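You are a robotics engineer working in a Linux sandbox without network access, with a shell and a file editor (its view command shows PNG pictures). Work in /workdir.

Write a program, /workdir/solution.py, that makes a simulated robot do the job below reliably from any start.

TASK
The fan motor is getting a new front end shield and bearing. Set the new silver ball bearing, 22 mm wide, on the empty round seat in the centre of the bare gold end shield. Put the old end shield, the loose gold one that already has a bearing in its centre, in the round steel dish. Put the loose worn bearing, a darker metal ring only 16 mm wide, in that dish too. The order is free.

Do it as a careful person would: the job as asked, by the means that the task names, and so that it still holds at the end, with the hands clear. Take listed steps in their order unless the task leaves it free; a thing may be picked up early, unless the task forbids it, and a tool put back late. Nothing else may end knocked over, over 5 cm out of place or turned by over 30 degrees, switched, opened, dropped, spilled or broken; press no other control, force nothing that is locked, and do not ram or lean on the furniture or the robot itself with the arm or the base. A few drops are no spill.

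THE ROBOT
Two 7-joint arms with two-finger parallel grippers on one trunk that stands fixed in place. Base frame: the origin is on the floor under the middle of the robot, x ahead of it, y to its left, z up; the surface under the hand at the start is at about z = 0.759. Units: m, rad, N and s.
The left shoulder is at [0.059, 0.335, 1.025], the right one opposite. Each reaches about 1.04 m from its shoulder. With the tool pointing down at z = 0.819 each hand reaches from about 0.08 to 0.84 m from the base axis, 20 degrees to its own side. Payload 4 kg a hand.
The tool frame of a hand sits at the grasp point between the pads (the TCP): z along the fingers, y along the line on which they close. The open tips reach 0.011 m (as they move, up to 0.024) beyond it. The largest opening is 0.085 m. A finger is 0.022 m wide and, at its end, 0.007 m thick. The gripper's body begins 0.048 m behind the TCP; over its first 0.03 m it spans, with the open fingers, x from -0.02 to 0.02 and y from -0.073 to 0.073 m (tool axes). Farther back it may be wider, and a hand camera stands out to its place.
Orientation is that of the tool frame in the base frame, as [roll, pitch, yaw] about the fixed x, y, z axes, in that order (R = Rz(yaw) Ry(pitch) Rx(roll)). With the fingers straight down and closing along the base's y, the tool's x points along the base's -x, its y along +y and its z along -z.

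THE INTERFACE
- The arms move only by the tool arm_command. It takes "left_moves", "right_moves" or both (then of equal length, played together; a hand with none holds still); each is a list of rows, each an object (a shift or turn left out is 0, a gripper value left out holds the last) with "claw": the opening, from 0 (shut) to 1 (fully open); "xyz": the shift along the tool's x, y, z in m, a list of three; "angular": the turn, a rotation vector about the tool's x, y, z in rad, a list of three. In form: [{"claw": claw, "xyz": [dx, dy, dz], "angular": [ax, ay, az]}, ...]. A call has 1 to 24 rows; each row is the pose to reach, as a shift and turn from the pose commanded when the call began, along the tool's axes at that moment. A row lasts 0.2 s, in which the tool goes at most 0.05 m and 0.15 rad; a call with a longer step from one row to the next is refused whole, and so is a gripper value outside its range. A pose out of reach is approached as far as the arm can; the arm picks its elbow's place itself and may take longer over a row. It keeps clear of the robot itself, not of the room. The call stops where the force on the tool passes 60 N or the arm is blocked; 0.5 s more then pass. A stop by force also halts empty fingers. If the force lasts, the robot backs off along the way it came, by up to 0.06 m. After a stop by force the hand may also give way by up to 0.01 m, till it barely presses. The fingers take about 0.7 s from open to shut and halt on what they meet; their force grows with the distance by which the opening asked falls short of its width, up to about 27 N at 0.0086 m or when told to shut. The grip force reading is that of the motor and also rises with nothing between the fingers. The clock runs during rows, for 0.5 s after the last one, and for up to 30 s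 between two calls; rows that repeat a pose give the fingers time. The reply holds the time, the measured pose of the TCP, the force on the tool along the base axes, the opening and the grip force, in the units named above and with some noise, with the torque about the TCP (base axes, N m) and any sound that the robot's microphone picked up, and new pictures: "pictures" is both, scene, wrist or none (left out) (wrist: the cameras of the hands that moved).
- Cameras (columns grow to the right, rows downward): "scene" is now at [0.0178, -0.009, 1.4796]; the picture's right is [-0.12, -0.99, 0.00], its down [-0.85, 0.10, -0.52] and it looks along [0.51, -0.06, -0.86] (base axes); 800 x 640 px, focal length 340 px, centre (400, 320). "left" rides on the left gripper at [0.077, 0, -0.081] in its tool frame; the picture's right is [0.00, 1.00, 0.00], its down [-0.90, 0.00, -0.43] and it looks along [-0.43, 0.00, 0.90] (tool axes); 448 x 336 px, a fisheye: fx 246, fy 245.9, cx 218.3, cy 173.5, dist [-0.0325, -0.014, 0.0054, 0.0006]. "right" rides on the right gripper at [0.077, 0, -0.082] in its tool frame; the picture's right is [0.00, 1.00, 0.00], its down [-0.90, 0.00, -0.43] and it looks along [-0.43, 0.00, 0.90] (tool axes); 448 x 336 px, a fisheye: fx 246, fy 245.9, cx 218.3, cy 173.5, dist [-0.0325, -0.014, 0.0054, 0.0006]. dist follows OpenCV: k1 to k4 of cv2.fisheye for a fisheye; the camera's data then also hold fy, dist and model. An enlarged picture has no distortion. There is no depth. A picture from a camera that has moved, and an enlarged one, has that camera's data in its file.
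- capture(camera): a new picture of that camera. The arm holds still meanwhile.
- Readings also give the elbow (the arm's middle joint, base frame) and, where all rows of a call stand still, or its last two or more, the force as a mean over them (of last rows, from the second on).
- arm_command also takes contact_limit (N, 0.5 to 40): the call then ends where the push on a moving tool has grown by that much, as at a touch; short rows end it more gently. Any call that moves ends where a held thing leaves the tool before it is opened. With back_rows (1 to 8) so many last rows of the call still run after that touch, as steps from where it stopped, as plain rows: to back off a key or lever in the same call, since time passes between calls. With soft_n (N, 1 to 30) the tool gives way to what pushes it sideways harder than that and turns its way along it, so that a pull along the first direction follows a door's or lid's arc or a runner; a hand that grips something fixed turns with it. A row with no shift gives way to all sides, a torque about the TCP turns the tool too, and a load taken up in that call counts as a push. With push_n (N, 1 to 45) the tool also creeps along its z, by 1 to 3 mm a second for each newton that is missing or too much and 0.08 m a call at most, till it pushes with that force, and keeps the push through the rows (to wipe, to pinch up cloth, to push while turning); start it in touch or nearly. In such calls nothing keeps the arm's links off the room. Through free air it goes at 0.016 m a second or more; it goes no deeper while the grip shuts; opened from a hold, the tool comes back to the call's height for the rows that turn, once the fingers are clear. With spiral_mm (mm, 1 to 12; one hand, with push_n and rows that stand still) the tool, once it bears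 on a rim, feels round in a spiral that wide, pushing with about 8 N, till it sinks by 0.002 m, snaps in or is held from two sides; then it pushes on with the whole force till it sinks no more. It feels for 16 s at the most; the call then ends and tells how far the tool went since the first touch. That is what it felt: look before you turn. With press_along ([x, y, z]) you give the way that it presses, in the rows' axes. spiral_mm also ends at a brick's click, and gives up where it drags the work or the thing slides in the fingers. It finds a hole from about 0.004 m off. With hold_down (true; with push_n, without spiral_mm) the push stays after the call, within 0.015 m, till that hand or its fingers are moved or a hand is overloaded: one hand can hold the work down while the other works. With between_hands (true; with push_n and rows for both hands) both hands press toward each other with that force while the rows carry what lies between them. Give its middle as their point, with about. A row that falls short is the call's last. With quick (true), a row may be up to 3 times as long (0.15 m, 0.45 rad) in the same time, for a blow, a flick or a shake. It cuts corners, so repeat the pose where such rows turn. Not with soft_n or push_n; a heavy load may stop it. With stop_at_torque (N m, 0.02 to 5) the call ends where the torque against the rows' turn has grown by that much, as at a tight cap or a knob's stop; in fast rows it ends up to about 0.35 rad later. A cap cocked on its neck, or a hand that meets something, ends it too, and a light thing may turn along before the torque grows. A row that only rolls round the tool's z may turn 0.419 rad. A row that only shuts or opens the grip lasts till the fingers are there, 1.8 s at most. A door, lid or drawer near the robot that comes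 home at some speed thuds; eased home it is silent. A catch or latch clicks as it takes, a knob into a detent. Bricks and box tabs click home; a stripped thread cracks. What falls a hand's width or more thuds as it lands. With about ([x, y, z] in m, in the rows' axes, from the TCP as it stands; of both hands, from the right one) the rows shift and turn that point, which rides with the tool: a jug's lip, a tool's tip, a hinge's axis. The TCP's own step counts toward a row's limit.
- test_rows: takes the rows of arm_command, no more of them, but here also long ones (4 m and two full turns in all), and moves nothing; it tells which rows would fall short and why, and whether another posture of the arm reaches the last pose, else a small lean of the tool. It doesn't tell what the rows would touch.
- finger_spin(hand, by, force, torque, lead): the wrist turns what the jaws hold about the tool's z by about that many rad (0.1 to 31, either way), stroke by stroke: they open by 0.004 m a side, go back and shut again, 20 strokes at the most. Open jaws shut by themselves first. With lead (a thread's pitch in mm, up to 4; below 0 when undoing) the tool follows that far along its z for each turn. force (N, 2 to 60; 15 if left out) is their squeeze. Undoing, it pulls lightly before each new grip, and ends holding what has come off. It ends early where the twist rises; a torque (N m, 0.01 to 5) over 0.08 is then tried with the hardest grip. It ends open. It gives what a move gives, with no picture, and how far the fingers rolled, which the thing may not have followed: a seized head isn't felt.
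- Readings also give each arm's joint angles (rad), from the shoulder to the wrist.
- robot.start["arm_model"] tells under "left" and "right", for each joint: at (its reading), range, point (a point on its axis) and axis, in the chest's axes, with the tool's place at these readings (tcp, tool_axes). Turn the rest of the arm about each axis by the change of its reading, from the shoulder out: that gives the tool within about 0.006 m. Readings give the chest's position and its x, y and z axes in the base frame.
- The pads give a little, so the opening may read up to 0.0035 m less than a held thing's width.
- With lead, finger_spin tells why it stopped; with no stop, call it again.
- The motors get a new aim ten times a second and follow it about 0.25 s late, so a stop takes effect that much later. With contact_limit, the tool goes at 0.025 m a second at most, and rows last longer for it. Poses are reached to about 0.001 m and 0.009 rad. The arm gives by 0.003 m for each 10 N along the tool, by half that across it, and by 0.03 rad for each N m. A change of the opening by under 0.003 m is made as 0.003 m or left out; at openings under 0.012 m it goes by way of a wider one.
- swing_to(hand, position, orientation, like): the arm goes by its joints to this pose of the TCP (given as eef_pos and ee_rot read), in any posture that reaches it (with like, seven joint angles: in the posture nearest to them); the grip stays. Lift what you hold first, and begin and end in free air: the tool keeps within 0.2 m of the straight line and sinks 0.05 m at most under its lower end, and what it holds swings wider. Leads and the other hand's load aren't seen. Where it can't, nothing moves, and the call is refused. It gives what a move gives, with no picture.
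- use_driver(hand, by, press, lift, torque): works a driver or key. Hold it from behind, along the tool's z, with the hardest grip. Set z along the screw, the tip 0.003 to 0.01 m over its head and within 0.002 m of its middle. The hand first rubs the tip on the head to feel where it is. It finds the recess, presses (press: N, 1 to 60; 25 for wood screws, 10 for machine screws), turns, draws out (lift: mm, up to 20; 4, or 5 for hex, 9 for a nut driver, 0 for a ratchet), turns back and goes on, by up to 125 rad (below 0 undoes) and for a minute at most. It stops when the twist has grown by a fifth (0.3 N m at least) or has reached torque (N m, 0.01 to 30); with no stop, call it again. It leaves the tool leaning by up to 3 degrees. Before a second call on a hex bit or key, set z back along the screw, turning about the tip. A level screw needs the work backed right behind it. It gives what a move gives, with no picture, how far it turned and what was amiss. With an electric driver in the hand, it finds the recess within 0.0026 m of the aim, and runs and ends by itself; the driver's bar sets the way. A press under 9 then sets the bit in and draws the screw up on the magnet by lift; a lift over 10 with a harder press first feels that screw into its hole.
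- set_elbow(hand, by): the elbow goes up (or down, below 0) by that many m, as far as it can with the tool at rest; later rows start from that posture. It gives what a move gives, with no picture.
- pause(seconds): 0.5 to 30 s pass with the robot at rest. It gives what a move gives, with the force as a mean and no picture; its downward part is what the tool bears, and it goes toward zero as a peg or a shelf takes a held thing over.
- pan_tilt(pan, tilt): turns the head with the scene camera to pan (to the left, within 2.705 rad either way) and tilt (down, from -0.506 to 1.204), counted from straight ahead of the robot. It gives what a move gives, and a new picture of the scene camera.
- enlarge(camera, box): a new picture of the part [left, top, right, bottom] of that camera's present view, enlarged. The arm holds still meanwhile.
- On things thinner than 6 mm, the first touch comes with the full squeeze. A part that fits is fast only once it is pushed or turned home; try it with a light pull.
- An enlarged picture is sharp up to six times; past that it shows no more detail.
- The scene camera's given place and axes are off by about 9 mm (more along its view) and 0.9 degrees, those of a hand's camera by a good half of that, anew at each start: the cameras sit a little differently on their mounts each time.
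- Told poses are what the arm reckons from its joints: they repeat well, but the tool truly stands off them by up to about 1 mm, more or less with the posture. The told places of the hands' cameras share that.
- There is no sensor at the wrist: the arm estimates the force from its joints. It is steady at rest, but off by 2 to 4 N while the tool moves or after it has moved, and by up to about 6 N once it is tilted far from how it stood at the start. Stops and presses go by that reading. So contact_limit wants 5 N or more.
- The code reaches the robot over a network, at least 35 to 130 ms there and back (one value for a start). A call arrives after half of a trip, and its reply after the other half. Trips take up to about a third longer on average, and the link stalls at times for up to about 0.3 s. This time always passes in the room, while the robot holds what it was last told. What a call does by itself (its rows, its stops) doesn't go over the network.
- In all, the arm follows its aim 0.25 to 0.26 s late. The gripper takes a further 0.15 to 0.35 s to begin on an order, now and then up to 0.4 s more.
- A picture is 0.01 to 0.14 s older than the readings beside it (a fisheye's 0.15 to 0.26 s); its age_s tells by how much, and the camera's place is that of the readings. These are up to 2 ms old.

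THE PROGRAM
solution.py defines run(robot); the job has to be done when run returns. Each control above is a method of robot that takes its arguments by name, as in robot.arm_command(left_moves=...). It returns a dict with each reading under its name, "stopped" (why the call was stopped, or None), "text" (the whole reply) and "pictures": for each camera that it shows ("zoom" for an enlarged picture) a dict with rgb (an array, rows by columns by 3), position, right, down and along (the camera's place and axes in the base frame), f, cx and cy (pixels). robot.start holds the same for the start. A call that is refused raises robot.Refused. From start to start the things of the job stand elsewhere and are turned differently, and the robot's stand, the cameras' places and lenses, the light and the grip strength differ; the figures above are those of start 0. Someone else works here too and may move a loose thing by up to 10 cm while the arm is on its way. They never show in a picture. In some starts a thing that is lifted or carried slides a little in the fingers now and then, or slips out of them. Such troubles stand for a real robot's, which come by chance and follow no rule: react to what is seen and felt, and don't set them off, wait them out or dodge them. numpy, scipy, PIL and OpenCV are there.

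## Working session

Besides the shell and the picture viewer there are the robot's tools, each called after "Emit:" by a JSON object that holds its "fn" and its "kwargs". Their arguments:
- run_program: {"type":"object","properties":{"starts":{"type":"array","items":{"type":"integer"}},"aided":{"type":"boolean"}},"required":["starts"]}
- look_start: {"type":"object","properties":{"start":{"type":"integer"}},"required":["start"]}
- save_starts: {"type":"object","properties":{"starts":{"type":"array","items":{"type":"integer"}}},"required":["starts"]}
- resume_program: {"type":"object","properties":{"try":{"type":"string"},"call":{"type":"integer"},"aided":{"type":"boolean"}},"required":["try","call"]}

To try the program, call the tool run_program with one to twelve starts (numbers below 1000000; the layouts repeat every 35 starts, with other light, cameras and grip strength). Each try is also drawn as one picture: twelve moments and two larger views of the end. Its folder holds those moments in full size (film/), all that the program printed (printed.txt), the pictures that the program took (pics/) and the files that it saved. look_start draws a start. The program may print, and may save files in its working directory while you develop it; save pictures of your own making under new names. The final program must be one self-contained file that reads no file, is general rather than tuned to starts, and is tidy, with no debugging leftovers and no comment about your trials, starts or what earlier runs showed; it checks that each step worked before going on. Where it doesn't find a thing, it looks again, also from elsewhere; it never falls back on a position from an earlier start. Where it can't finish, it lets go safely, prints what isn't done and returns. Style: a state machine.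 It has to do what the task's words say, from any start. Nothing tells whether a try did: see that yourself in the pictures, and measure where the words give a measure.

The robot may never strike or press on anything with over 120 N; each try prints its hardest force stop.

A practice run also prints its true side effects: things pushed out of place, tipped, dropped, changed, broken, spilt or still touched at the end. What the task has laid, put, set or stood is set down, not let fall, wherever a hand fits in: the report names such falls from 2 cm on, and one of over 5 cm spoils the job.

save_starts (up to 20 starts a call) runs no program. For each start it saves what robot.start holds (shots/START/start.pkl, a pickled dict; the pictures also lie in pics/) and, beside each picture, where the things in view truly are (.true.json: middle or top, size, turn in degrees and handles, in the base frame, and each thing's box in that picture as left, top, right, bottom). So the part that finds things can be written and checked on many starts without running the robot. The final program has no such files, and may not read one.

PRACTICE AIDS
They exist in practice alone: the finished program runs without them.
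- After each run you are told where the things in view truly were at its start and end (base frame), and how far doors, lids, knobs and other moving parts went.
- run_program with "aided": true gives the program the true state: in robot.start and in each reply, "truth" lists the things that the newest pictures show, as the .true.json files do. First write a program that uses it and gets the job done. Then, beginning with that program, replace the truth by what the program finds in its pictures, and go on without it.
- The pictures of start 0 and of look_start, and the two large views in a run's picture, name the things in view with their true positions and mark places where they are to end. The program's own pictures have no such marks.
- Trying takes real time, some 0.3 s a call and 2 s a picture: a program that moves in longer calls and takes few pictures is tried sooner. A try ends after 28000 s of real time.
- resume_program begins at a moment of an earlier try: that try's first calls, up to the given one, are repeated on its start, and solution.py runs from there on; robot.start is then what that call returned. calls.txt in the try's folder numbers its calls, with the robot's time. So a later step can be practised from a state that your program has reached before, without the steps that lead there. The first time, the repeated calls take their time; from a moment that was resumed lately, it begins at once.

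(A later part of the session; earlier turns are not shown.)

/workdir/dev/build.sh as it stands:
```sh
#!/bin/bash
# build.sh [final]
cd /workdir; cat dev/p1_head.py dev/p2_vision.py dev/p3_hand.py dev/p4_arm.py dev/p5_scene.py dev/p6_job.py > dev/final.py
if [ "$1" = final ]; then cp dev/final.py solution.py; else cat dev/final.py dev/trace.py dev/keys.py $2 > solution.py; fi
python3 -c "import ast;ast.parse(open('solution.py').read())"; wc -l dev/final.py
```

```bash
cd /workdir && cat dev/p6_job.py
```

```text
# --------------------------------------------------------- the state machine

class State(Enum):
    PREPARE = auto()
    SURVEY = auto()
    CALIBRATE = auto()
    CHOOSE = auto()
    INSPECT = auto()
    NUDGE = auto()
    GRASP = auto()
    CARRY = auto()
    SET_DOWN = auto()
    LAY_ASIDE = auto()
    LET_GO = auto()
    SEARCH = auto()
    RECOVER = auto()
    UNTWIST = auto()
    LEAVE = auto()
    END = auto()


class Job:
    MOST_STEPS = 250
    MOST_TRIES = 20              # to take one part
    MOST_NUDGES = 4
    MOST_SEARCHES = 4            # for one part
    MOST_MISSES = 3              # in setting a part down at its destination
    CRUISE = BENCH + 0.085       # the empty hand travels with its TCP at least this high

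    def __init__(self, robot):
        self.robot = robot
        self.rig = Rig(robot)
        self.scene = Scene()
        self.planner = Planner(self.scene)
        self.steps = self.nudges = 0
        self.name = None         # the part in work
        self.held = None         # that part in the tool frame
        self.origin = None       # where it was taken from
        self.misses = 0          # how often setting it down has failed since
        self.stuck = False       # whether a move has failed since the arm was put in its working posture
        self.wanted = None       # the part that is missing
        self.checked = set()     # parts seen in their places since the hand last moved one
        self.given_up = {}       # parts, and why; likewise
        self.tries, self.searches = Counter(), Counter()

    def run(self):
        state = State.PREPARE
        while state is not State.END and self.steps < 2 * self.MOST_STEPS:
            self.steps += 1
            state = self.step(state)
        for name, host in DESTINATION.items():
            if name not in self.checked:
                reason = self.given_up.get(name, "too many steps")
                print(f"Not done: the {name} isn't seen in its place in the {host}: {reason}.")

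    def step(self, state):
        """Run a state, and tell which one follows."""
        try:
            return getattr(self, state.name.lower())()
        except Missing as missing:
            self.wanted = missing.args[0]
            return State.LAY_ASIDE if self.rig.holding else State.SEARCH
        except Dropped:
            self.scene.note(self.name, Part(at_height(self.load().position, BENCH), shape=SHAPES[self.name][0]))
            return State.RECOVER
        except (Blocked, self.robot.Refused):
            if self.scene.booth is None:
                return State.SURVEY
            self.planner.shun(self.rig.aim, 0.08)
            self.stuck = state is not State.UNTWIST
            return State.RECOVER

    # Moving and looking

    def load(self):
        """The held part in the base frame."""
        return self.rig.pose @ self.held

    def doorway(self):
        return replace(Rig.PARKED, position=np.array([Rig.PARKED.position[0], self.scene.booth.left - 0.22, 0.99]))

    def travel(self, target, opening=FULL_OPENING):
        """Take the empty hand up, across and down to a pose."""
        here = self.rig.pose
        if apart(here.position, Rig.PARKED.position) < 0.03:
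            here = self.doorway()
        level = np.clip(max(here.position[2], target.position[2]), self.CRUISE, self.doorway().position[2])
        corners = [pose.raised_to(max(pose.position[2], level)) for pose in (here, target)]
        self.rig.move(*corners, target, opening=opening)
        self.rig.raise_elbow()

    def park(self):
        if apart(self.rig.pose.position, Rig.PARKED.position) > 0.03:
            self.travel(self.doorway())
            self.rig.move(Rig.PARKED)

    def head_views(self, pan):
        """Enlarged pictures of the booth's floor, each with the place that it shows."""
        self.park()
        self.rig.overview(pan)
        places = [np.array([0.72, self.scene.booth.across(share), BENCH]) for share in (0.27, 0.73)]
        return [(self.rig.view("scene", place, 0.22), place) for place in places]

    def look(self, name, span):
        """Measure a part from where the hand is; tell whether it shows near its last place."""
        last = self.scene.parts[name]
        blockers = [self.load().hull()] if self.rig.holding else []
        view = self.rig.view("left", last.top, last.shape.radius + span, blockers)
        seen = self.scene.sightings(view, name, last.position, span)
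        if seen:
            self.scene.note(name, seen[0])
        return bool(seen)

    def visit(self, name, views=4):
        """Go and measure a part from above or, if it doesn't show there, aslant."""
        last = self.scene.parts.get(name)
        for side, tilt in ((0.0, 0.45), (0.7, 0.15), (-0.7, 0.15), (0.0, 0.75))[:views if last else 0]:
            self.travel(self.planner.vantage(last.top, self.rig.mount, 0.2 + 0.4 * last.shape.radius, side, tilt))
            if self.look(name, 0.04 if last.quality else 0.07):
                return
        raise Missing(name)

    def measure_hold(self):
        """See how the part sits in the fingers; it may have slid."""
        load, slack = self.load(), (0.005, 0.1)
        view = self.rig.view("left", load.top, load.shape.radius + 0.012)
        seen = [view.fit(load, slack)]
        if seen[0].quality < WELL_SEEN:
            pivoted = [turn(angle * self.rig.pose.axes[:, 1]) @ load.axes for angle in (-0.4, -0.2, 0.0, 0.2, 0.4)]
            for sunk in (0.0, 0.3 * load.shape.height):
                seen += view.find(load.shape, load.top - sunk * UP, 0.012, pivoted, slack, count=2)
        best = best_first(seen)[0]
        if best.quality > 0.8 * SEEN:
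            self.held = self.rig.pose.inverse() @ best

    def lift(self, toward, way=UP):
        """Raise the part, or the fingers that left it, over the things on the line to a point."""
        level = self.planner.level(self.name, np.linspace(self.load().position, toward, 20))
        self.rig.move(self.rig.pose.shifted(way * max(0.01, level - self.load().hull()[:, 2].min())), stride=0.012)

    def carry_to(self, tool):
        """Bring the held part over the place that it has with the tool at a pose, and turn it to match."""
        start, here, there = self.rig.pose, self.load().position, (tool @ self.held).position
        path, hull = self.planner.route(self.name, here, at_height(there, here[2])), self.held.hull()
        level = max(self.planner.level(self.name, path), start.carry(hull)[:, 2].min() - 0.002)
        swing = UP * (tool.yaw - start.yaw)
        lean = start.step_to(Pose(np.zeros(3), turn(-swing)) @ tool)[1]
        count = int(np.clip(max(apart(here, there) / 0.017, np.linalg.norm([swing, lean]) / 0.09), 1, 20))
        stations = []
        for share in np.arange(1, count + 1) / count:
            axes = turn(share * swing) @ start.axes @ turn(share * lean)
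            position = path[round(share * (len(path) - 1))] - axes @ self.held.position
            stations.append(Pose(at_height(position, level - (hull @ axes[2]).min()), axes))
        self.rig.move(*stations)

    def release_on(self, spots):
        return self.planner.release(self.name, self.rig.pose, self.held, self.rig.holding, spots)

    def open_fingers(self, opening):
        self.scene.note(self.name, self.load())
        self.rig.holding = 0.0
        self.rig.grip(opening)

    def put_on(self, spots, leeway):
        """Lower the part by feel onto one of some spots, and let go if it comes to rest at the right height."""
        stance = self.release_on(spots)
        self.carry_to(stance.tool)
        near = stance.tool.shifted(0.008 * UP)
        touched = self.rig.move(near, stride=0.005, touch=8)
        if not touched:
            self.rig.settle(near)
            touched = self.rig.move(stance.tool.shifted(-0.012 * UP), stride=0.002, touch=6)
        if touched and abs(self.rig.pose.position[2] - stance.tool.position[2]) < leeway:
            self.open_fingers(stance.opening)
        else:
            self.misses += 1
            self.planner.shun(stance.tool)
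        self.lift(self.load().position)

    # The states; each returns the next one

    def prepare(self):
        self.rig.make_ready()
        return State.SURVEY

    def survey(self):
        """Find the booth's walls and the parts, roughly, with the head camera."""
        self.scene.booth = Booth(self.rig.overview(0.0), back=0.7)
        views = self.head_views(0.0)
        for name in SHAPES:
            seen = best_first(part for view, place in views
                              for part in self.scene.sightings(view, name, place, 0.22, least=0.4))
            if seen:
                self.scene.note(name, seen[0])
        return State.CALIBRATE

    def calibrate(self):
        """Learn how the cameras sit on their mounts, from views of the new bearing."""
        if NEW not in self.scene.parts:
            raise Missing(NEW)
        rough, sightings = self.scene.parts[NEW], []
        for distance, side, tilt in ((0.27, 0.0, 0.25), (0.17, 0.6, 0.25), (0.17, -0.6, 0.25), (0.17, 0.0, 0.55)):
            top, span = self.scene.parts[NEW].top, 0.025 if sightings else 0.05
            self.travel(self.planner.vantage(top, self.rig.mount, distance, side, tilt))
            view = self.rig.view("left", top, BEARING.radius + span)
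            seen = best_first(part for rise in ANY_HEIGHT
                              for part in view.find(BEARING, top + UP * rise, span, slack=(0.03, 1e-4)))
            if not seen or seen[0].quality < SEEN or not self.scene.could_be(view, NEW, seen[0]):
                raise Missing(NEW)
            sightings.append((camera_pose(view.picture), view.camera.inverse().carry(seen[0].top)))
            correction, top, misfit = mount_correction(sightings)
            if misfit > 0.0006:
                raise Missing(NEW)
            self.rig.corrections["left"] = correction
            self.scene.parts[NEW] = replace(seen[0], position=at_height(top, BENCH))
        self.rig.calibrated = True
        shift = (self.scene.parts[NEW].position - rough.position) * [1, 1, 0]
        if np.linalg.norm(shift) < 0.04:
            self.rig.corrections["scene"] = Pose(shift @ camera_pose(self.rig.lenses["scene"]).axes)
            head = View(self.rig.lenses["scene"], self.rig.corrections["scene"])
            self.scene.booth = Booth(head, self.scene.booth.back + shift[0])
            for name in set(self.scene.parts) - {NEW}:
                self.scene.parts[name] = self.scene.parts[name].shifted(shift)
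        return State.CHOOSE

    def choose(self):
        """Go on with the part in work, then with any other that isn't yet seen in its place."""
        if self.stuck:
            return State.UNTWIST
        if self.steps > self.MOST_STEPS:
            return State.LEAVE
        if not self.rig.calibrated and self.searches[NEW] <= self.MOST_SEARCHES and NEW not in self.given_up:
            return State.CALIBRATE
        for name in (self.name, *DESTINATION):
            if name and name not in self.checked and name not in self.given_up:
                self.name = name
                return State.INSPECT
        return State.LEAVE

    def inspect(self):
        """Measure the part and its destination; it is to be taken unless it lies there."""
        name, parts = self.name, self.scene.parts
        self.visit(DESTINATION[name])
        host = parts[DESTINATION[name]]
        if not (self.scene.is_near(name, host.position, host.shape.bore[0]) and self.look(name, 0.025)):
            self.visit(name)
        if self.scene.is_in_place(name):
            self.checked.add(name)
            return State.CHOOSE
        cornered = name == NEW and 0.016 < apart(parts[name].position, host.position) < host.shape.bore[0]
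        return State.NUDGE if cornered and self.nudges < self.MOST_NUDGES else State.GRASP

    def nudge(self):
        """With the shut fingers on its top, draw the bearing away from the shield's wall, where they can't take it."""
        self.nudges += 1
        part, host = self.scene.parts[self.name], self.scene.parts[DESTINATION[self.name]]
        inward = heading(azimuth_of(host.position - part.position))
        tool = self.planner.touch(self.name, part.top + 0.005 * inward, azimuth_of(inward) + np.pi / 2)
        above = tool.shifted(0.03 * UP)
        self.travel(above, 0.0)
        if self.rig.move(tool.shifted(-0.006 * UP), stride=0.003, touch=6):
            self.rig.drag((apart(part.position, host.position) - 0.006) * inward, 5)
        self.rig.move(self.rig.pose.raised_to(above.position[2]), stride=0.01)
        return State.INSPECT

    def grasp(self):
        """Come down along the fingers, look again just short of the part, and take it."""
        name, before = self.name, self.scene.parts[self.name]
        stance = self.planner.grasp(name) if self.tries[name] < self.MOST_TRIES else None
        if stance is None:
            self.given_up[name] = "it could not be taken, or would not stay"
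            return State.CHOOSE
        self.tries[name] += 1
        hand, rise = hand_points(stance.opening), min(before.shape.height, 0.03) + 0.006
        near = stance.tool.shifted(rise * self.planner.clearest(name, stance.tool.carry(hand), stance.back, UP))
        far = near.shifted(0.04 * self.planner.clearest(name, near.carry(hand), UP, stance.back))
        self.travel(far, stance.opening)
        touched = self.rig.move(near, stride=0.005, touch=8)
        if not touched:
            shift = np.zeros(3) if before.shape.righted or before.slant > 0.1 else self.last_look()
            if shift is None:
                self.rig.move(far)
                return State.INSPECT
            stance.tool = stance.tool.shifted(shift)
            touched = self.rig.move(stance.tool, stride=0.003, touch=8)
        self.scene.handled.add(name)
        if not touched:
            self.rig.settle(stance.tool)
            self.rig.grip(0.0)
            if abs(self.rig.width - stance.width) < 0.004:
                return self.take_up(stance)
            self.rig.grip(stance.opening)
        self.planner.shun(stance.tool)
        self.rig.move(near, far, stride=0.015)
        return State.INSPECT

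    def last_look(self):
        """How far the part is from where it was measured; None if it has to be measured anew."""
        before = self.scene.parts[self.name]
        if not self.look(self.name, 0.012):
            return np.zeros(3) if self.tries[self.name] > 1 else None
        shift = self.scene.parts[self.name].top - before.top
        return shift if np.linalg.norm(shift) < 0.005 else None

    def take_up(self, stance):
        """Lift the part.  One that had fallen over is laid aside, a quarter turn nearer to upright."""
        part = self.scene.parts[self.name]
        self.held, self.origin, self.misses = stance.held, part.position, 0
        self.rig.holding = stance.width
        self.checked.clear()
        self.given_up.clear()
        toward = part if part.shape.righted else self.scene.parts[DESTINATION[self.name]]
        points = stance.tool.carry(np.vstack([hand_points(stance.width), self.held.hull()]))
        self.lift(toward.position, self.planner.clearest(self.name, points, UP, stance.back))
        return State.LAY_ASIDE if part.shape.righted else State.CARRY

    def carry(self):
        """Bring the part over its destination, and make sure that this is still there."""
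        if self.misses >= self.MOST_MISSES:
            return State.LAY_ASIDE
        host = DESTINATION[self.name]
        self.carry_to(self.release_on(self.planner.spots(self.name)).tool)
        before = self.scene.parts[host].position
        if not (self.look(host, 0.02) or self.look(host, 0.12)):
            raise Missing(host)
        if self.scene.is_near(host, before, 0.01):
            return State.SET_DOWN
        self.misses += 1
        return State.CARRY

    def set_down(self):
        self.measure_hold()
        self.put_on(self.planner.spots(self.name), max(0.004, self.held.shape.height / 2))
        return State.CARRY if self.rig.holding else State.CHOOSE

    def lay_aside(self):
        """Set the part down on a free spot, so that it can be taken anew."""
        if self.misses >= 2 * self.MOST_MISSES:
            return State.LET_GO
        self.put_on(self.planner.free_spots(self.name, self.origin), 0.012)
        if self.rig.holding:
            return State.LAY_ASIDE
        if self.held.shape.stands:  # it may have rolled or toppled; if it doesn't show, the fingers will tell
            with suppress(Missing):
                self.visit(self.name)
            return State.GRASP
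        if self.misses:
            self.name = None
        return State.CHOOSE

    def let_go(self):
        """Lower the part by feel right where it is, and open the fingers."""
        height = self.load().hull()[:, 2].min() - BENCH
        with suppress(Blocked):
            self.rig.move(self.rig.pose.shifted(-(height + 0.01) * UP), stride=0.004, touch=6)
        self.open_fingers(self.rig.holding + 0.01)
        self.name = None
        return State.RECOVER

    def search_views(self, name, last):
        """Pictures from more and more places, each with the place and the span that it shows."""
        around = [] if last is None else [last.position + [x, y, 0.0] for x, y in product((0.05, -0.05), repeat=2)]
        sweep = [np.array([x, self.scene.booth.across(share), BENCH])
                 for x, share in product((0.55, 0.7, 0.85, 0.42), (0.14, 0.38, 0.62, 0.86))]
        for places, pan in ((around, 0.0), (sweep, 0.15)):
            for place in (at_height(place, BENCH) for place in places):
                self.travel(self.planner.vantage(place, self.rig.mount, 0.3))
                yield self.rig.view("left", place, 0.09 + SHAPES[name][0].radius), place, 0.09
            for view, place in self.head_views(pan):
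                yield view, place, 0.22

    def search(self):
        """Look for a missing part, and check each lead from close by."""
        name = self.wanted
        self.searches[name] += 1
        last = self.scene.parts.pop(name, None)
        for view, place, span in self.search_views(name, last) if self.searches[name] <= self.MOST_SEARCHES else ():
            for lead in self.scene.sightings(view, name, place, span, least=0.45, thorough=view.exact)[:2]:
                self.scene.parts[name] = lead
                try:
                    self.visit(name, views=1)
                    return State.CHOOSE
                except Missing:
                    del self.scene.parts[name]
        for part, host in DESTINATION.items():
            if name in (part, host):
                self.given_up[part] = f"the {name} was not found"
        return State.CHOOSE

    def recover(self):
        """After a slip or a collision: rise clear."""
        here = self.rig.pose
        with suppress(Blocked):
            self.rig.raise_elbow()
            if self.rig.holding:
                self.misses += 1
                self.lift(self.load().position)
            else:
                self.rig.move(here.raised_to(max(here.position[2] + 0.01, self.CRUISE)), stride=0.015)
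        return State.LAY_ASIDE if self.rig.holding else State.CHOOSE

    def untwist(self):
        """Take the empty hand out of the booth, and put the arm back in its working posture."""
        self.stuck = False
        with suppress(Blocked):
            self.travel(self.doorway())
        self.rig.swing(self.doorway())
        return State.CHOOSE

    def leave(self):
        """Take the hand out of the booth."""
        self.park()
        return State.END


def run(robot):
    Job(robot).run()
```

Emit:
{"fn": "run_program", "kwargs": {"starts": [21,18,5,7], "aided": true}}

```text
start 21: the program ran to its end; ended at 160 s after 77 calls; force stops 0; side effects: none; picture: runs/027_start21/film.png
truly, at the start (base frame, m): worn bearing middle [0.777, 0.192, 0.763], turned -90.0 degrees; steel parts dish middle [0.665, -0.12, 0.781], turned -90.0 degrees; front end shield middle [0.79, 0.101, 0.772], turned -38.0 degrees; dish top [0.665, -0.12, 0.774], turned -90.0 degrees; new ball bearing middle [0.629, 0.166, 0.763], turned -11.0 degrees; bearing seat top [0.637, 0.09, 0.767], turned 104.0 degrees; bare end shield middle [0.637, 0.09, 0.772], turned 104.0 degrees; steel-bushed yoke clamp middle [0.782, -0.254, 0.763], turned -40.0 degrees; plain yoke clamp middle [0.718, -0.021, 0.763], turned 22.0 degrees; cross-head screwdriver middle [0.855, -0.172, 0.771], turned 43.0 degrees; meter switch middle [0.666, -0.51, 0.782], turned to 0.0 degrees (shut 0.0, open 90.0)
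truly, at the end (base frame, m): steel parts dish middle [0.665, -0.12, 0.781], turned -90.0 degrees; front end shield middle [0.79, 0.101, 0.772], turned -38.0 degrees; dish top [0.665, -0.12, 0.774], turned -90.0 degrees; new ball bearing middle [0.634, 0.09, 0.771], turned -118.0 degrees; bearing seat top [0.634, 0.09, 0.767], turned 110.0 degrees
truly, parts that move: meter switch turns from 0 (shut) to 90 (open) degrees: 0 at the start, 0 to 0 on the way, 0 at the end; left front guard clip turns from 0 (shut) to 90 (open) degrees: 90 at the start, 90 to 90 on the way, 90 at the end; right front guard clip turns from 0 (shut) to 90 (open) degrees: 90 at the start, 90 to 90 on the way, 90 at the end; rotor shaft turns from 0 (shut) to 360 (open) degrees: 0 at the start, 0 to 0 on the way, 0 at the end
cal:Non gra:new [inj 0.020] Dropped(carry#36) nud:new gra:new t160 seat off 0.1

start 18: the program ran to its end; ended at 158 s after 79 calls; force stops 0; side effects: none; picture: runs/027_start18/film.png
truly, at the start (base frame, m): steel parts dish middle [0.715, -0.17, 0.781], turned -90.0 degrees; front end shield middle [0.84, 0.051, 0.772], turned -38.0 degrees; dish top [0.715, -0.17, 0.774], turned -90.0 degrees; new ball bearing middle [0.729, 0.144, 0.763], turned 23.0 degrees; bearing seat top [0.695, 0.03, 0.767], turned -90.0 degrees
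truly, at the end (base frame, m): steel parts dish middle [0.715, -0.17, 0.781], turned -90.0 degrees; front end shield middle [0.84, 0.051, 0.772], turned -38.0 degrees; dish top [0.715, -0.17, 0.774], turned -90.0 degrees; new ball bearing middle [0.695, 0.03, 0.771], turned 95.0 degrees; bearing seat top [0.695, 0.03, 0.767], turned -90.0 degrees
truly, parts that move: right front guard clip turns from 0 (shut) to 90 (open) degrees: 90 at the start, 90 to 90 on the way, 90 at the end; rotor shaft turns from 0 (shut) to 360 (open) degrees: 0 at the start, 0 to 0 on the way, 0 at the end
cal:Non gra:new [inj 0.018] Dropped(carry#37) nud:new gra:new t158 seat off 0.1

start 5: the program ran to its end; ended at 151 s after 77 calls; force stops 0; side effects: none; picture: runs/027_start5/film.png
truly, at the start (base frame, m): steel parts dish middle [0.665, -0.12, 0.781], turned -90.0 degrees; front end shield middle [0.79, 0.101, 0.772], turned -38.0 degrees; dish top [0.665, -0.12, 0.774], turned -90.0 degrees; new ball bearing middle [0.616, 0.199, 0.763], turned -144.0 degrees; bearing seat top [0.645, 0.08, 0.767], turned -90.0 degrees; bare end shield middle [0.645, 0.08, 0.772], turned -90.0 degrees; plain yoke clamp middle [0.718, -0.021, 0.763], turned 22.0 degrees
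truly, at the end (base frame, m): steel parts dish middle [0.665, -0.12, 0.781], turned -90.0 degrees; front end shield middle [0.79, 0.101, 0.772], turned -38.0 degrees; dish top [0.665, -0.12, 0.774], turned -90.0 degrees; new ball bearing middle [0.644, 0.08, 0.771], turned -118.0 degrees; bearing seat top [0.644, 0.08, 0.767], turned -90.0 degrees
truly, parts that move: left front guard clip turns from 0 (shut) to 90 (open) degrees: 90 at the start, 90 to 90 on the way, 90 at the end; right front guard clip turns from 0 (shut) to 90 (open) degrees: 90 at the start, 90 to 90 on the way, 90 at the end; rotor shaft turns from 0 (shut) to 360 (open) degrees: 0 at the start, 0 to 0 on the way, 0 at the end
cal:Non gra:new [inj 0.017] Dropped(carry#36) nud:new gra:new t151 seat off 0.2

start 7: the program ran to its end; ended at 164 s after 81 calls; force stops 0; side effects: none; picture: runs/027_start7/film.png
truly, at the start (base frame, m): worn bearing middle [0.712, 0.208, 0.763], turned -171.0 degrees; steel parts dish middle [0.615, -0.12, 0.781], turned -90.0 degrees; front end shield middle [0.74, 0.101, 0.772], turned -38.0 degrees; dish top [0.615, -0.12, 0.774], turned -90.0 degrees; new ball bearing middle [0.562, 0.184, 0.763], turned -12.0 degrees; bearing seat top [0.572, 0.084, 0.767], turned 30.0 degrees; bare end shield middle [0.572, 0.084, 0.772], turned 30.0 degrees; left front guard clip middle [0.748, 0.292, 0.838], turned to 90.0 degrees (shut 0.0, open 90.0); motor cover middle [0.814, 0.236, 0.865], turned -3.0 degrees; plain yoke clamp middle [0.668, -0.021, 0.763], turned 22.0 degrees; motor cowl middle [0.85, 0.206, 0.815], turned -95.0 degrees; right front guard clip middle [0.854, 0.122, 0.815], turned to 90.0 degrees (shut 0.0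, open 90.0)
truly, at the end (base frame, m): worn bearing middle [0.712, 0.208, 0.763], turned -171.0 degrees; steel parts dish middle [0.615, -0.12, 0.781], turned -90.0 degrees; front end shield middle [0.74, 0.101, 0.772], turned -38.0 degrees; dish top [0.615, -0.12, 0.774], turned -90.0 degrees; new ball bearing middle [0.573, 0.086, 0.771], turned 46.0 degrees; bearing seat top [0.573, 0.086, 0.767], turned 32.0 degrees; meter switch middle [0.616, -0.51, 0.782], turned to 0.0 degrees (shut 0.0, open 90.0); left front guard clip middle [0.748, 0.292, 0.838], turned to 90.0 degrees (shut 0.0, open 90.0)
truly, parts that move: left front guard clip turns from 0 (shut) to 90 (open) degrees: 90 at the start, 90 to 90 on the way, 90 at the end; right front guard clip turns from 0 (shut) to 90 (open) degrees: 90 at the start, 90 to 90 on the way, 90 at the end; meter switch turns from 0 (shut) to 90 (open) degrees: 0 at the start, 0 to 0 on the way, 0 at the end; rotor shaft turns from 0 (shut) to 360 (open) degrees: 0 at the start, 0 to 0 on the way, 0 at the end
cal:Non gra:new [inj 0.021] Dropped(carry#35) nud:new gra:new t164 seat off 0.1
```

```bash
cd /workdir && mkdir -p dev/v5 && cp dev/p?_*.py dev/v5/ && dev/build.sh dev && cat dev/trace.py dev/keys.py | head -120
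```

```text
1473 dev/final.py


# ---- development tracing (not part of the final program)
import pickle, builtins
_log = open('log.txt', 'w')
def L(*a):
    builtins.print(*a, file=_log); _log.flush()
_TN={NEW:'new ball bearing',WORN:'worn bearing',OLD:'front end shield',BARE:'bare end shield',DISH:'steel parts dish'}
INJECT = {}
FAKE = {}
def tag(s): return 'E' if s.stands else 'B' if s.righted else ''
def _inject(s, f, kw):
    job = s.job; rig = job.rig
    plan = INJECT.get(s.key, {})
    if not rig.holding or 'left_moves' not in kw or not plan.get(job.name) or 'xyz' not in kw['left_moves'][0]: return f(**kw)
    d = plan[job.name][0]; host = job.scene.parts[DESTINATION[job.name]].position
    at = lambda r: (rig.pose @ Pose(np.array(r['xyz']), turn(r['angular'])) @ job.held).position
    rows = kw['left_moves']; prev = {'xyz': [0, 0, 0], 'angular': [0, 0, 0]}
    for i, r in enumerate(rows):
        if apart(at(r), host) <= d and at(r)[2] > BENCH + 0.033:
            for u in np.linspace(0.1, 1, 10):
                q = {c: list(np.array(prev[c]) * (1 - u) + u * np.array(r[c])) for c in ('xyz', 'angular')}
                if apart(at(q), host) <= d: break
            plan[job.name].pop(0)
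            f(left_moves=rows[:i] + [q]); f(left_moves=[{'claw': min(1, (rig.holding + 0.008) / 0.085)}] * 2)
            rep = f(left_moves=[{'claw': 0.0}] * 2); L('   INJECTED drop', job.name, d, np.round(at(q), 4)); _seq.append('[inj %.3f]' % d)
            return rep
        prev = r
    return f(**kw)
class _Proxy:
    def __init__(s, robot):
        s._r = robot; s.start = robot.start; s.Refused = robot.Refused; s.truth = {}; s.n = 0; s.t = 0; s.job = None
    def __getattr__(s, k):
        f = getattr(s._r, k)
        def g(**kw):
            s.n += 1
            try: rep = _inject(s, f, kw) if k == 'arm_command' and INJECT else f(**kw)
            except s._r.Refused as e:
                L('   REFUSED', k, str(e)[:200]); builtins.print('REFUSED', k, str(e)[:100]); raise
            for t in rep.get('truth') or []: s.truth[t['name']] = t
            s.t = rep.get('t', s.t); s.rep = rep
            if k in ('arm_command', 'swing_to'):
                L('   #%d t%.1f' % (s.n, s.t), k[:3], len(kw.get('left_moves', [])), kw.get('contact_limit', ''), np.round(rep['left_eef_pos'], 4), 'rot', np.round(rep['left_ee_rot'][1:], 2), 'w', rep['left_width'], 'f', np.round(rep['left_ft_force']), 'q6 %.2f' % rep['left_joint angles'][5], 'el', np.round(rep['left_elbow'], 2), str(rep['stopped'] or '')[:110])
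            return rep
        return g
def _wrap(cls, name, after):
    f = getattr(cls, name)
    def g(self, *a, **k):
        r = f(self, *a, **k); after(self, r, *a, **k); return r
    setattr(cls, name, g)
def _err(name, pose):
    t = _P.truth.get(_TN[name])
    if not t: return ''
    return 'err %s tilt %s' % (np.round(1000 * (pose.carry(UP * SHAPES[name][0].height / 2) - [t['centre'][0], t['centre'][1], np.mean(t['foot_top_z'])]), 1), t.get('tilt'))
def _view(self, v, camera, point, radius, blockers=()):
    pickle.dump({'pic': v.picture, 'camera': (v.camera.position, v.camera.axes), 'clear': v.clear.astype(bool), 'truth': _P.truth, 'point': point,
                 'exact': v.exact, 'handled': set(_P.job.scene.handled), 'back': _P.job.scene.booth.back, 'lr': (_P.job.scene.booth.left, _P.job.scene.booth.right),
                 'parts': {k: (p.position, p.axes, SHAPES[k].index(p.shape) if p.shape in SHAPES[k] else 0, p.quality) for k, p in _P.job.scene.parts.items()}}, open('v%03d.pkl' % _P.n, 'wb'))
    L('   view v%03d' % _P.n, camera, np.round(point, 3), round(radius, 3))
_wrap(Rig, 'view', _view)
_wrap(Scene, 'sightings', lambda s, r, view, name, *a, **k: L('   see', name, *['%s q%.2f%s sl%.0f %s' % (np.round(p.position, 4), p.quality, tag(p.shape), np.degrees(p.slant), _err(name, p)) for p in r[:2]]))
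_wrap(Planner, 'grasp', lambda s, r, name: L('   grasp plan NONE') if r is None else L('   grasp plan', name, 'w %.3f' % r.width, 'cost %.1f' % r.cost, 'open %.3f' % r.opening, np.round(r.tool.position, 4), 'tilt %.0f az %.0f' % (np.degrees(tilt_of(r.tool)), np.degrees(r.tool.yaw))))
_wrap(Planner, 'release', lambda s, r, name, *a: L('   release plan', name, 'cost %.1f' % r.cost, 'open %.3f' % r.opening, np.round(r.tool.position, 4), 'tilt %.0f az %.0f' % (np.degrees(tilt_of(r.tool)), np.degrees(r.tool.yaw))))
_wrap(Job, 'measure_hold', lambda s, r: L('   hold', np.round(s.held.position * 1000, 1), 'q%.2f' % s.held.quality, 'slant %.1f' % np.degrees((s.rig.pose @ s.held).slant), _err(s.name, s.rig.pose @ s.held)))
_mc = mount_correction
def mount_correction(sightings):
    r = _mc(sightings); L('   mount', np.round(r[0].position * 1000, 1), np.round(np.degrees(Rotation.from_matrix(r[0].axes).as_rotvec()), 2), 'misfit %.2f' % (r[2] * 1000), _err(NEW, Pose(r[1] - 0.007 * UP))); return r
_seq = []
def _state(name):
    f = getattr(Job, name)
    def g(self):
        L('==', name.upper(), self.name, 't%.0f' % _P.t, '#%d' % _P.n)
        if name in ('nudge', 'grasp', 'search', 'lay_aside', 'calibrate', 'untwist', 'let_go'): _seq.append(name[:3] + ':' + str(self.wanted if name == 'search' else self.name)[:3] + (tag(self.scene.parts[self.name].shape) if name == 'grasp' else ''))
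        if name == 'grasp' and FAKE.get(_P.key, {}).get(self.name):
            FAKE[_P.key][self.name] -= 1; p = self.scene.parts[self.name]; _seq.append('[fake]')
            if p.shape.stands: self.scene.parts[self.name] = replace(p, axes=p.axes @ turn(UP * np.pi))
            else: self.scene.parts[self.name] = replace(p, shape=replace(p.shape, righted=SHAPES[self.name][-1]))
        try: return f(self)
        except Exception as e:
            L('   !!', type(e).__name__, e.args); _seq.append('%s(%s#%d)' % (type(e).__name__, name, _P.n)); raise
    setattr(Job, name, g)
for _s in State:
    if _s is not State.END: _state(_s.name.lower())
def run(robot):
    global _P
    _P = _Proxy(robot); job = _P.job = Job(_P)
    _P.key = _KEYS.get(tuple(np.round(robot.start['left_eef_pos'], 3)))
    job.run()
    L('booth', job.scene.booth.left, job.scene.booth.right, job.scene.booth.back)
    p = job.scene.parts
    builtins.print(' '.join(_seq[:40]), 't%.0f' % _P.t, 'seat off %.1f' % (1000 * apart(p[NEW].position, p[BARE].position)) if NEW in p and BARE in p else '')
_KEYS = {(0.48, 0.254, 1.022): 0, (0.499, 0.216, 1.043): 1, (0.422, 0.182, 1.065): 2, (0.424, 0.176, 1.1): 3, (0.426, 0.173, 1.122): 4, (0.406, 0.215, 1.121): 5, (0.496, 0.221, 1.017): 6, (0.491, 0.232, 1.037): 7, (0.478, 0.258, 1.053): 8, (0.406, 0.216, 1.115): 9, (0.493, 0.226, 1.049): 10, (0.44, 0.131, 1.114): 11, (0.421, 0.185, 1.115): 12, (0.416, 0.197, 1.087): 13, (0.478, 0.257, 1.079): 14, (0.329, 0.552, 1.059): 15, (0.457, 0.294, 1.083): 16, (0.457, 0.294, 1.097): 17, (0.421, 0.184, 1.093): 18, (0.507, 0.196, 1.039): 19, (0.319, 0.564, 1.056): 20, (0.422, 0.183, 1.08): 21, (0.437, 0.143, 1.108): 22, (0.421, 0.184, 1.101): 23, (0.479, 0.257, 1.077): 24, (0.482, 0.252, 1.052): 25, (0.408, 0.212, 1.094): 26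, (0.444, 0.12, 1.099): 27, (0.413, 0.202, 1.114): 28, (0.426, 0.172, 1.075): 29, (0.486, 0.244, 1.025): 30, (0.508, 0.192, 1.036): 31, (0.394, 0.237, 1.101): 32, (0.496, 0.224, 1.049): 33, (0.485, 0.245, 1.027): 34}
```

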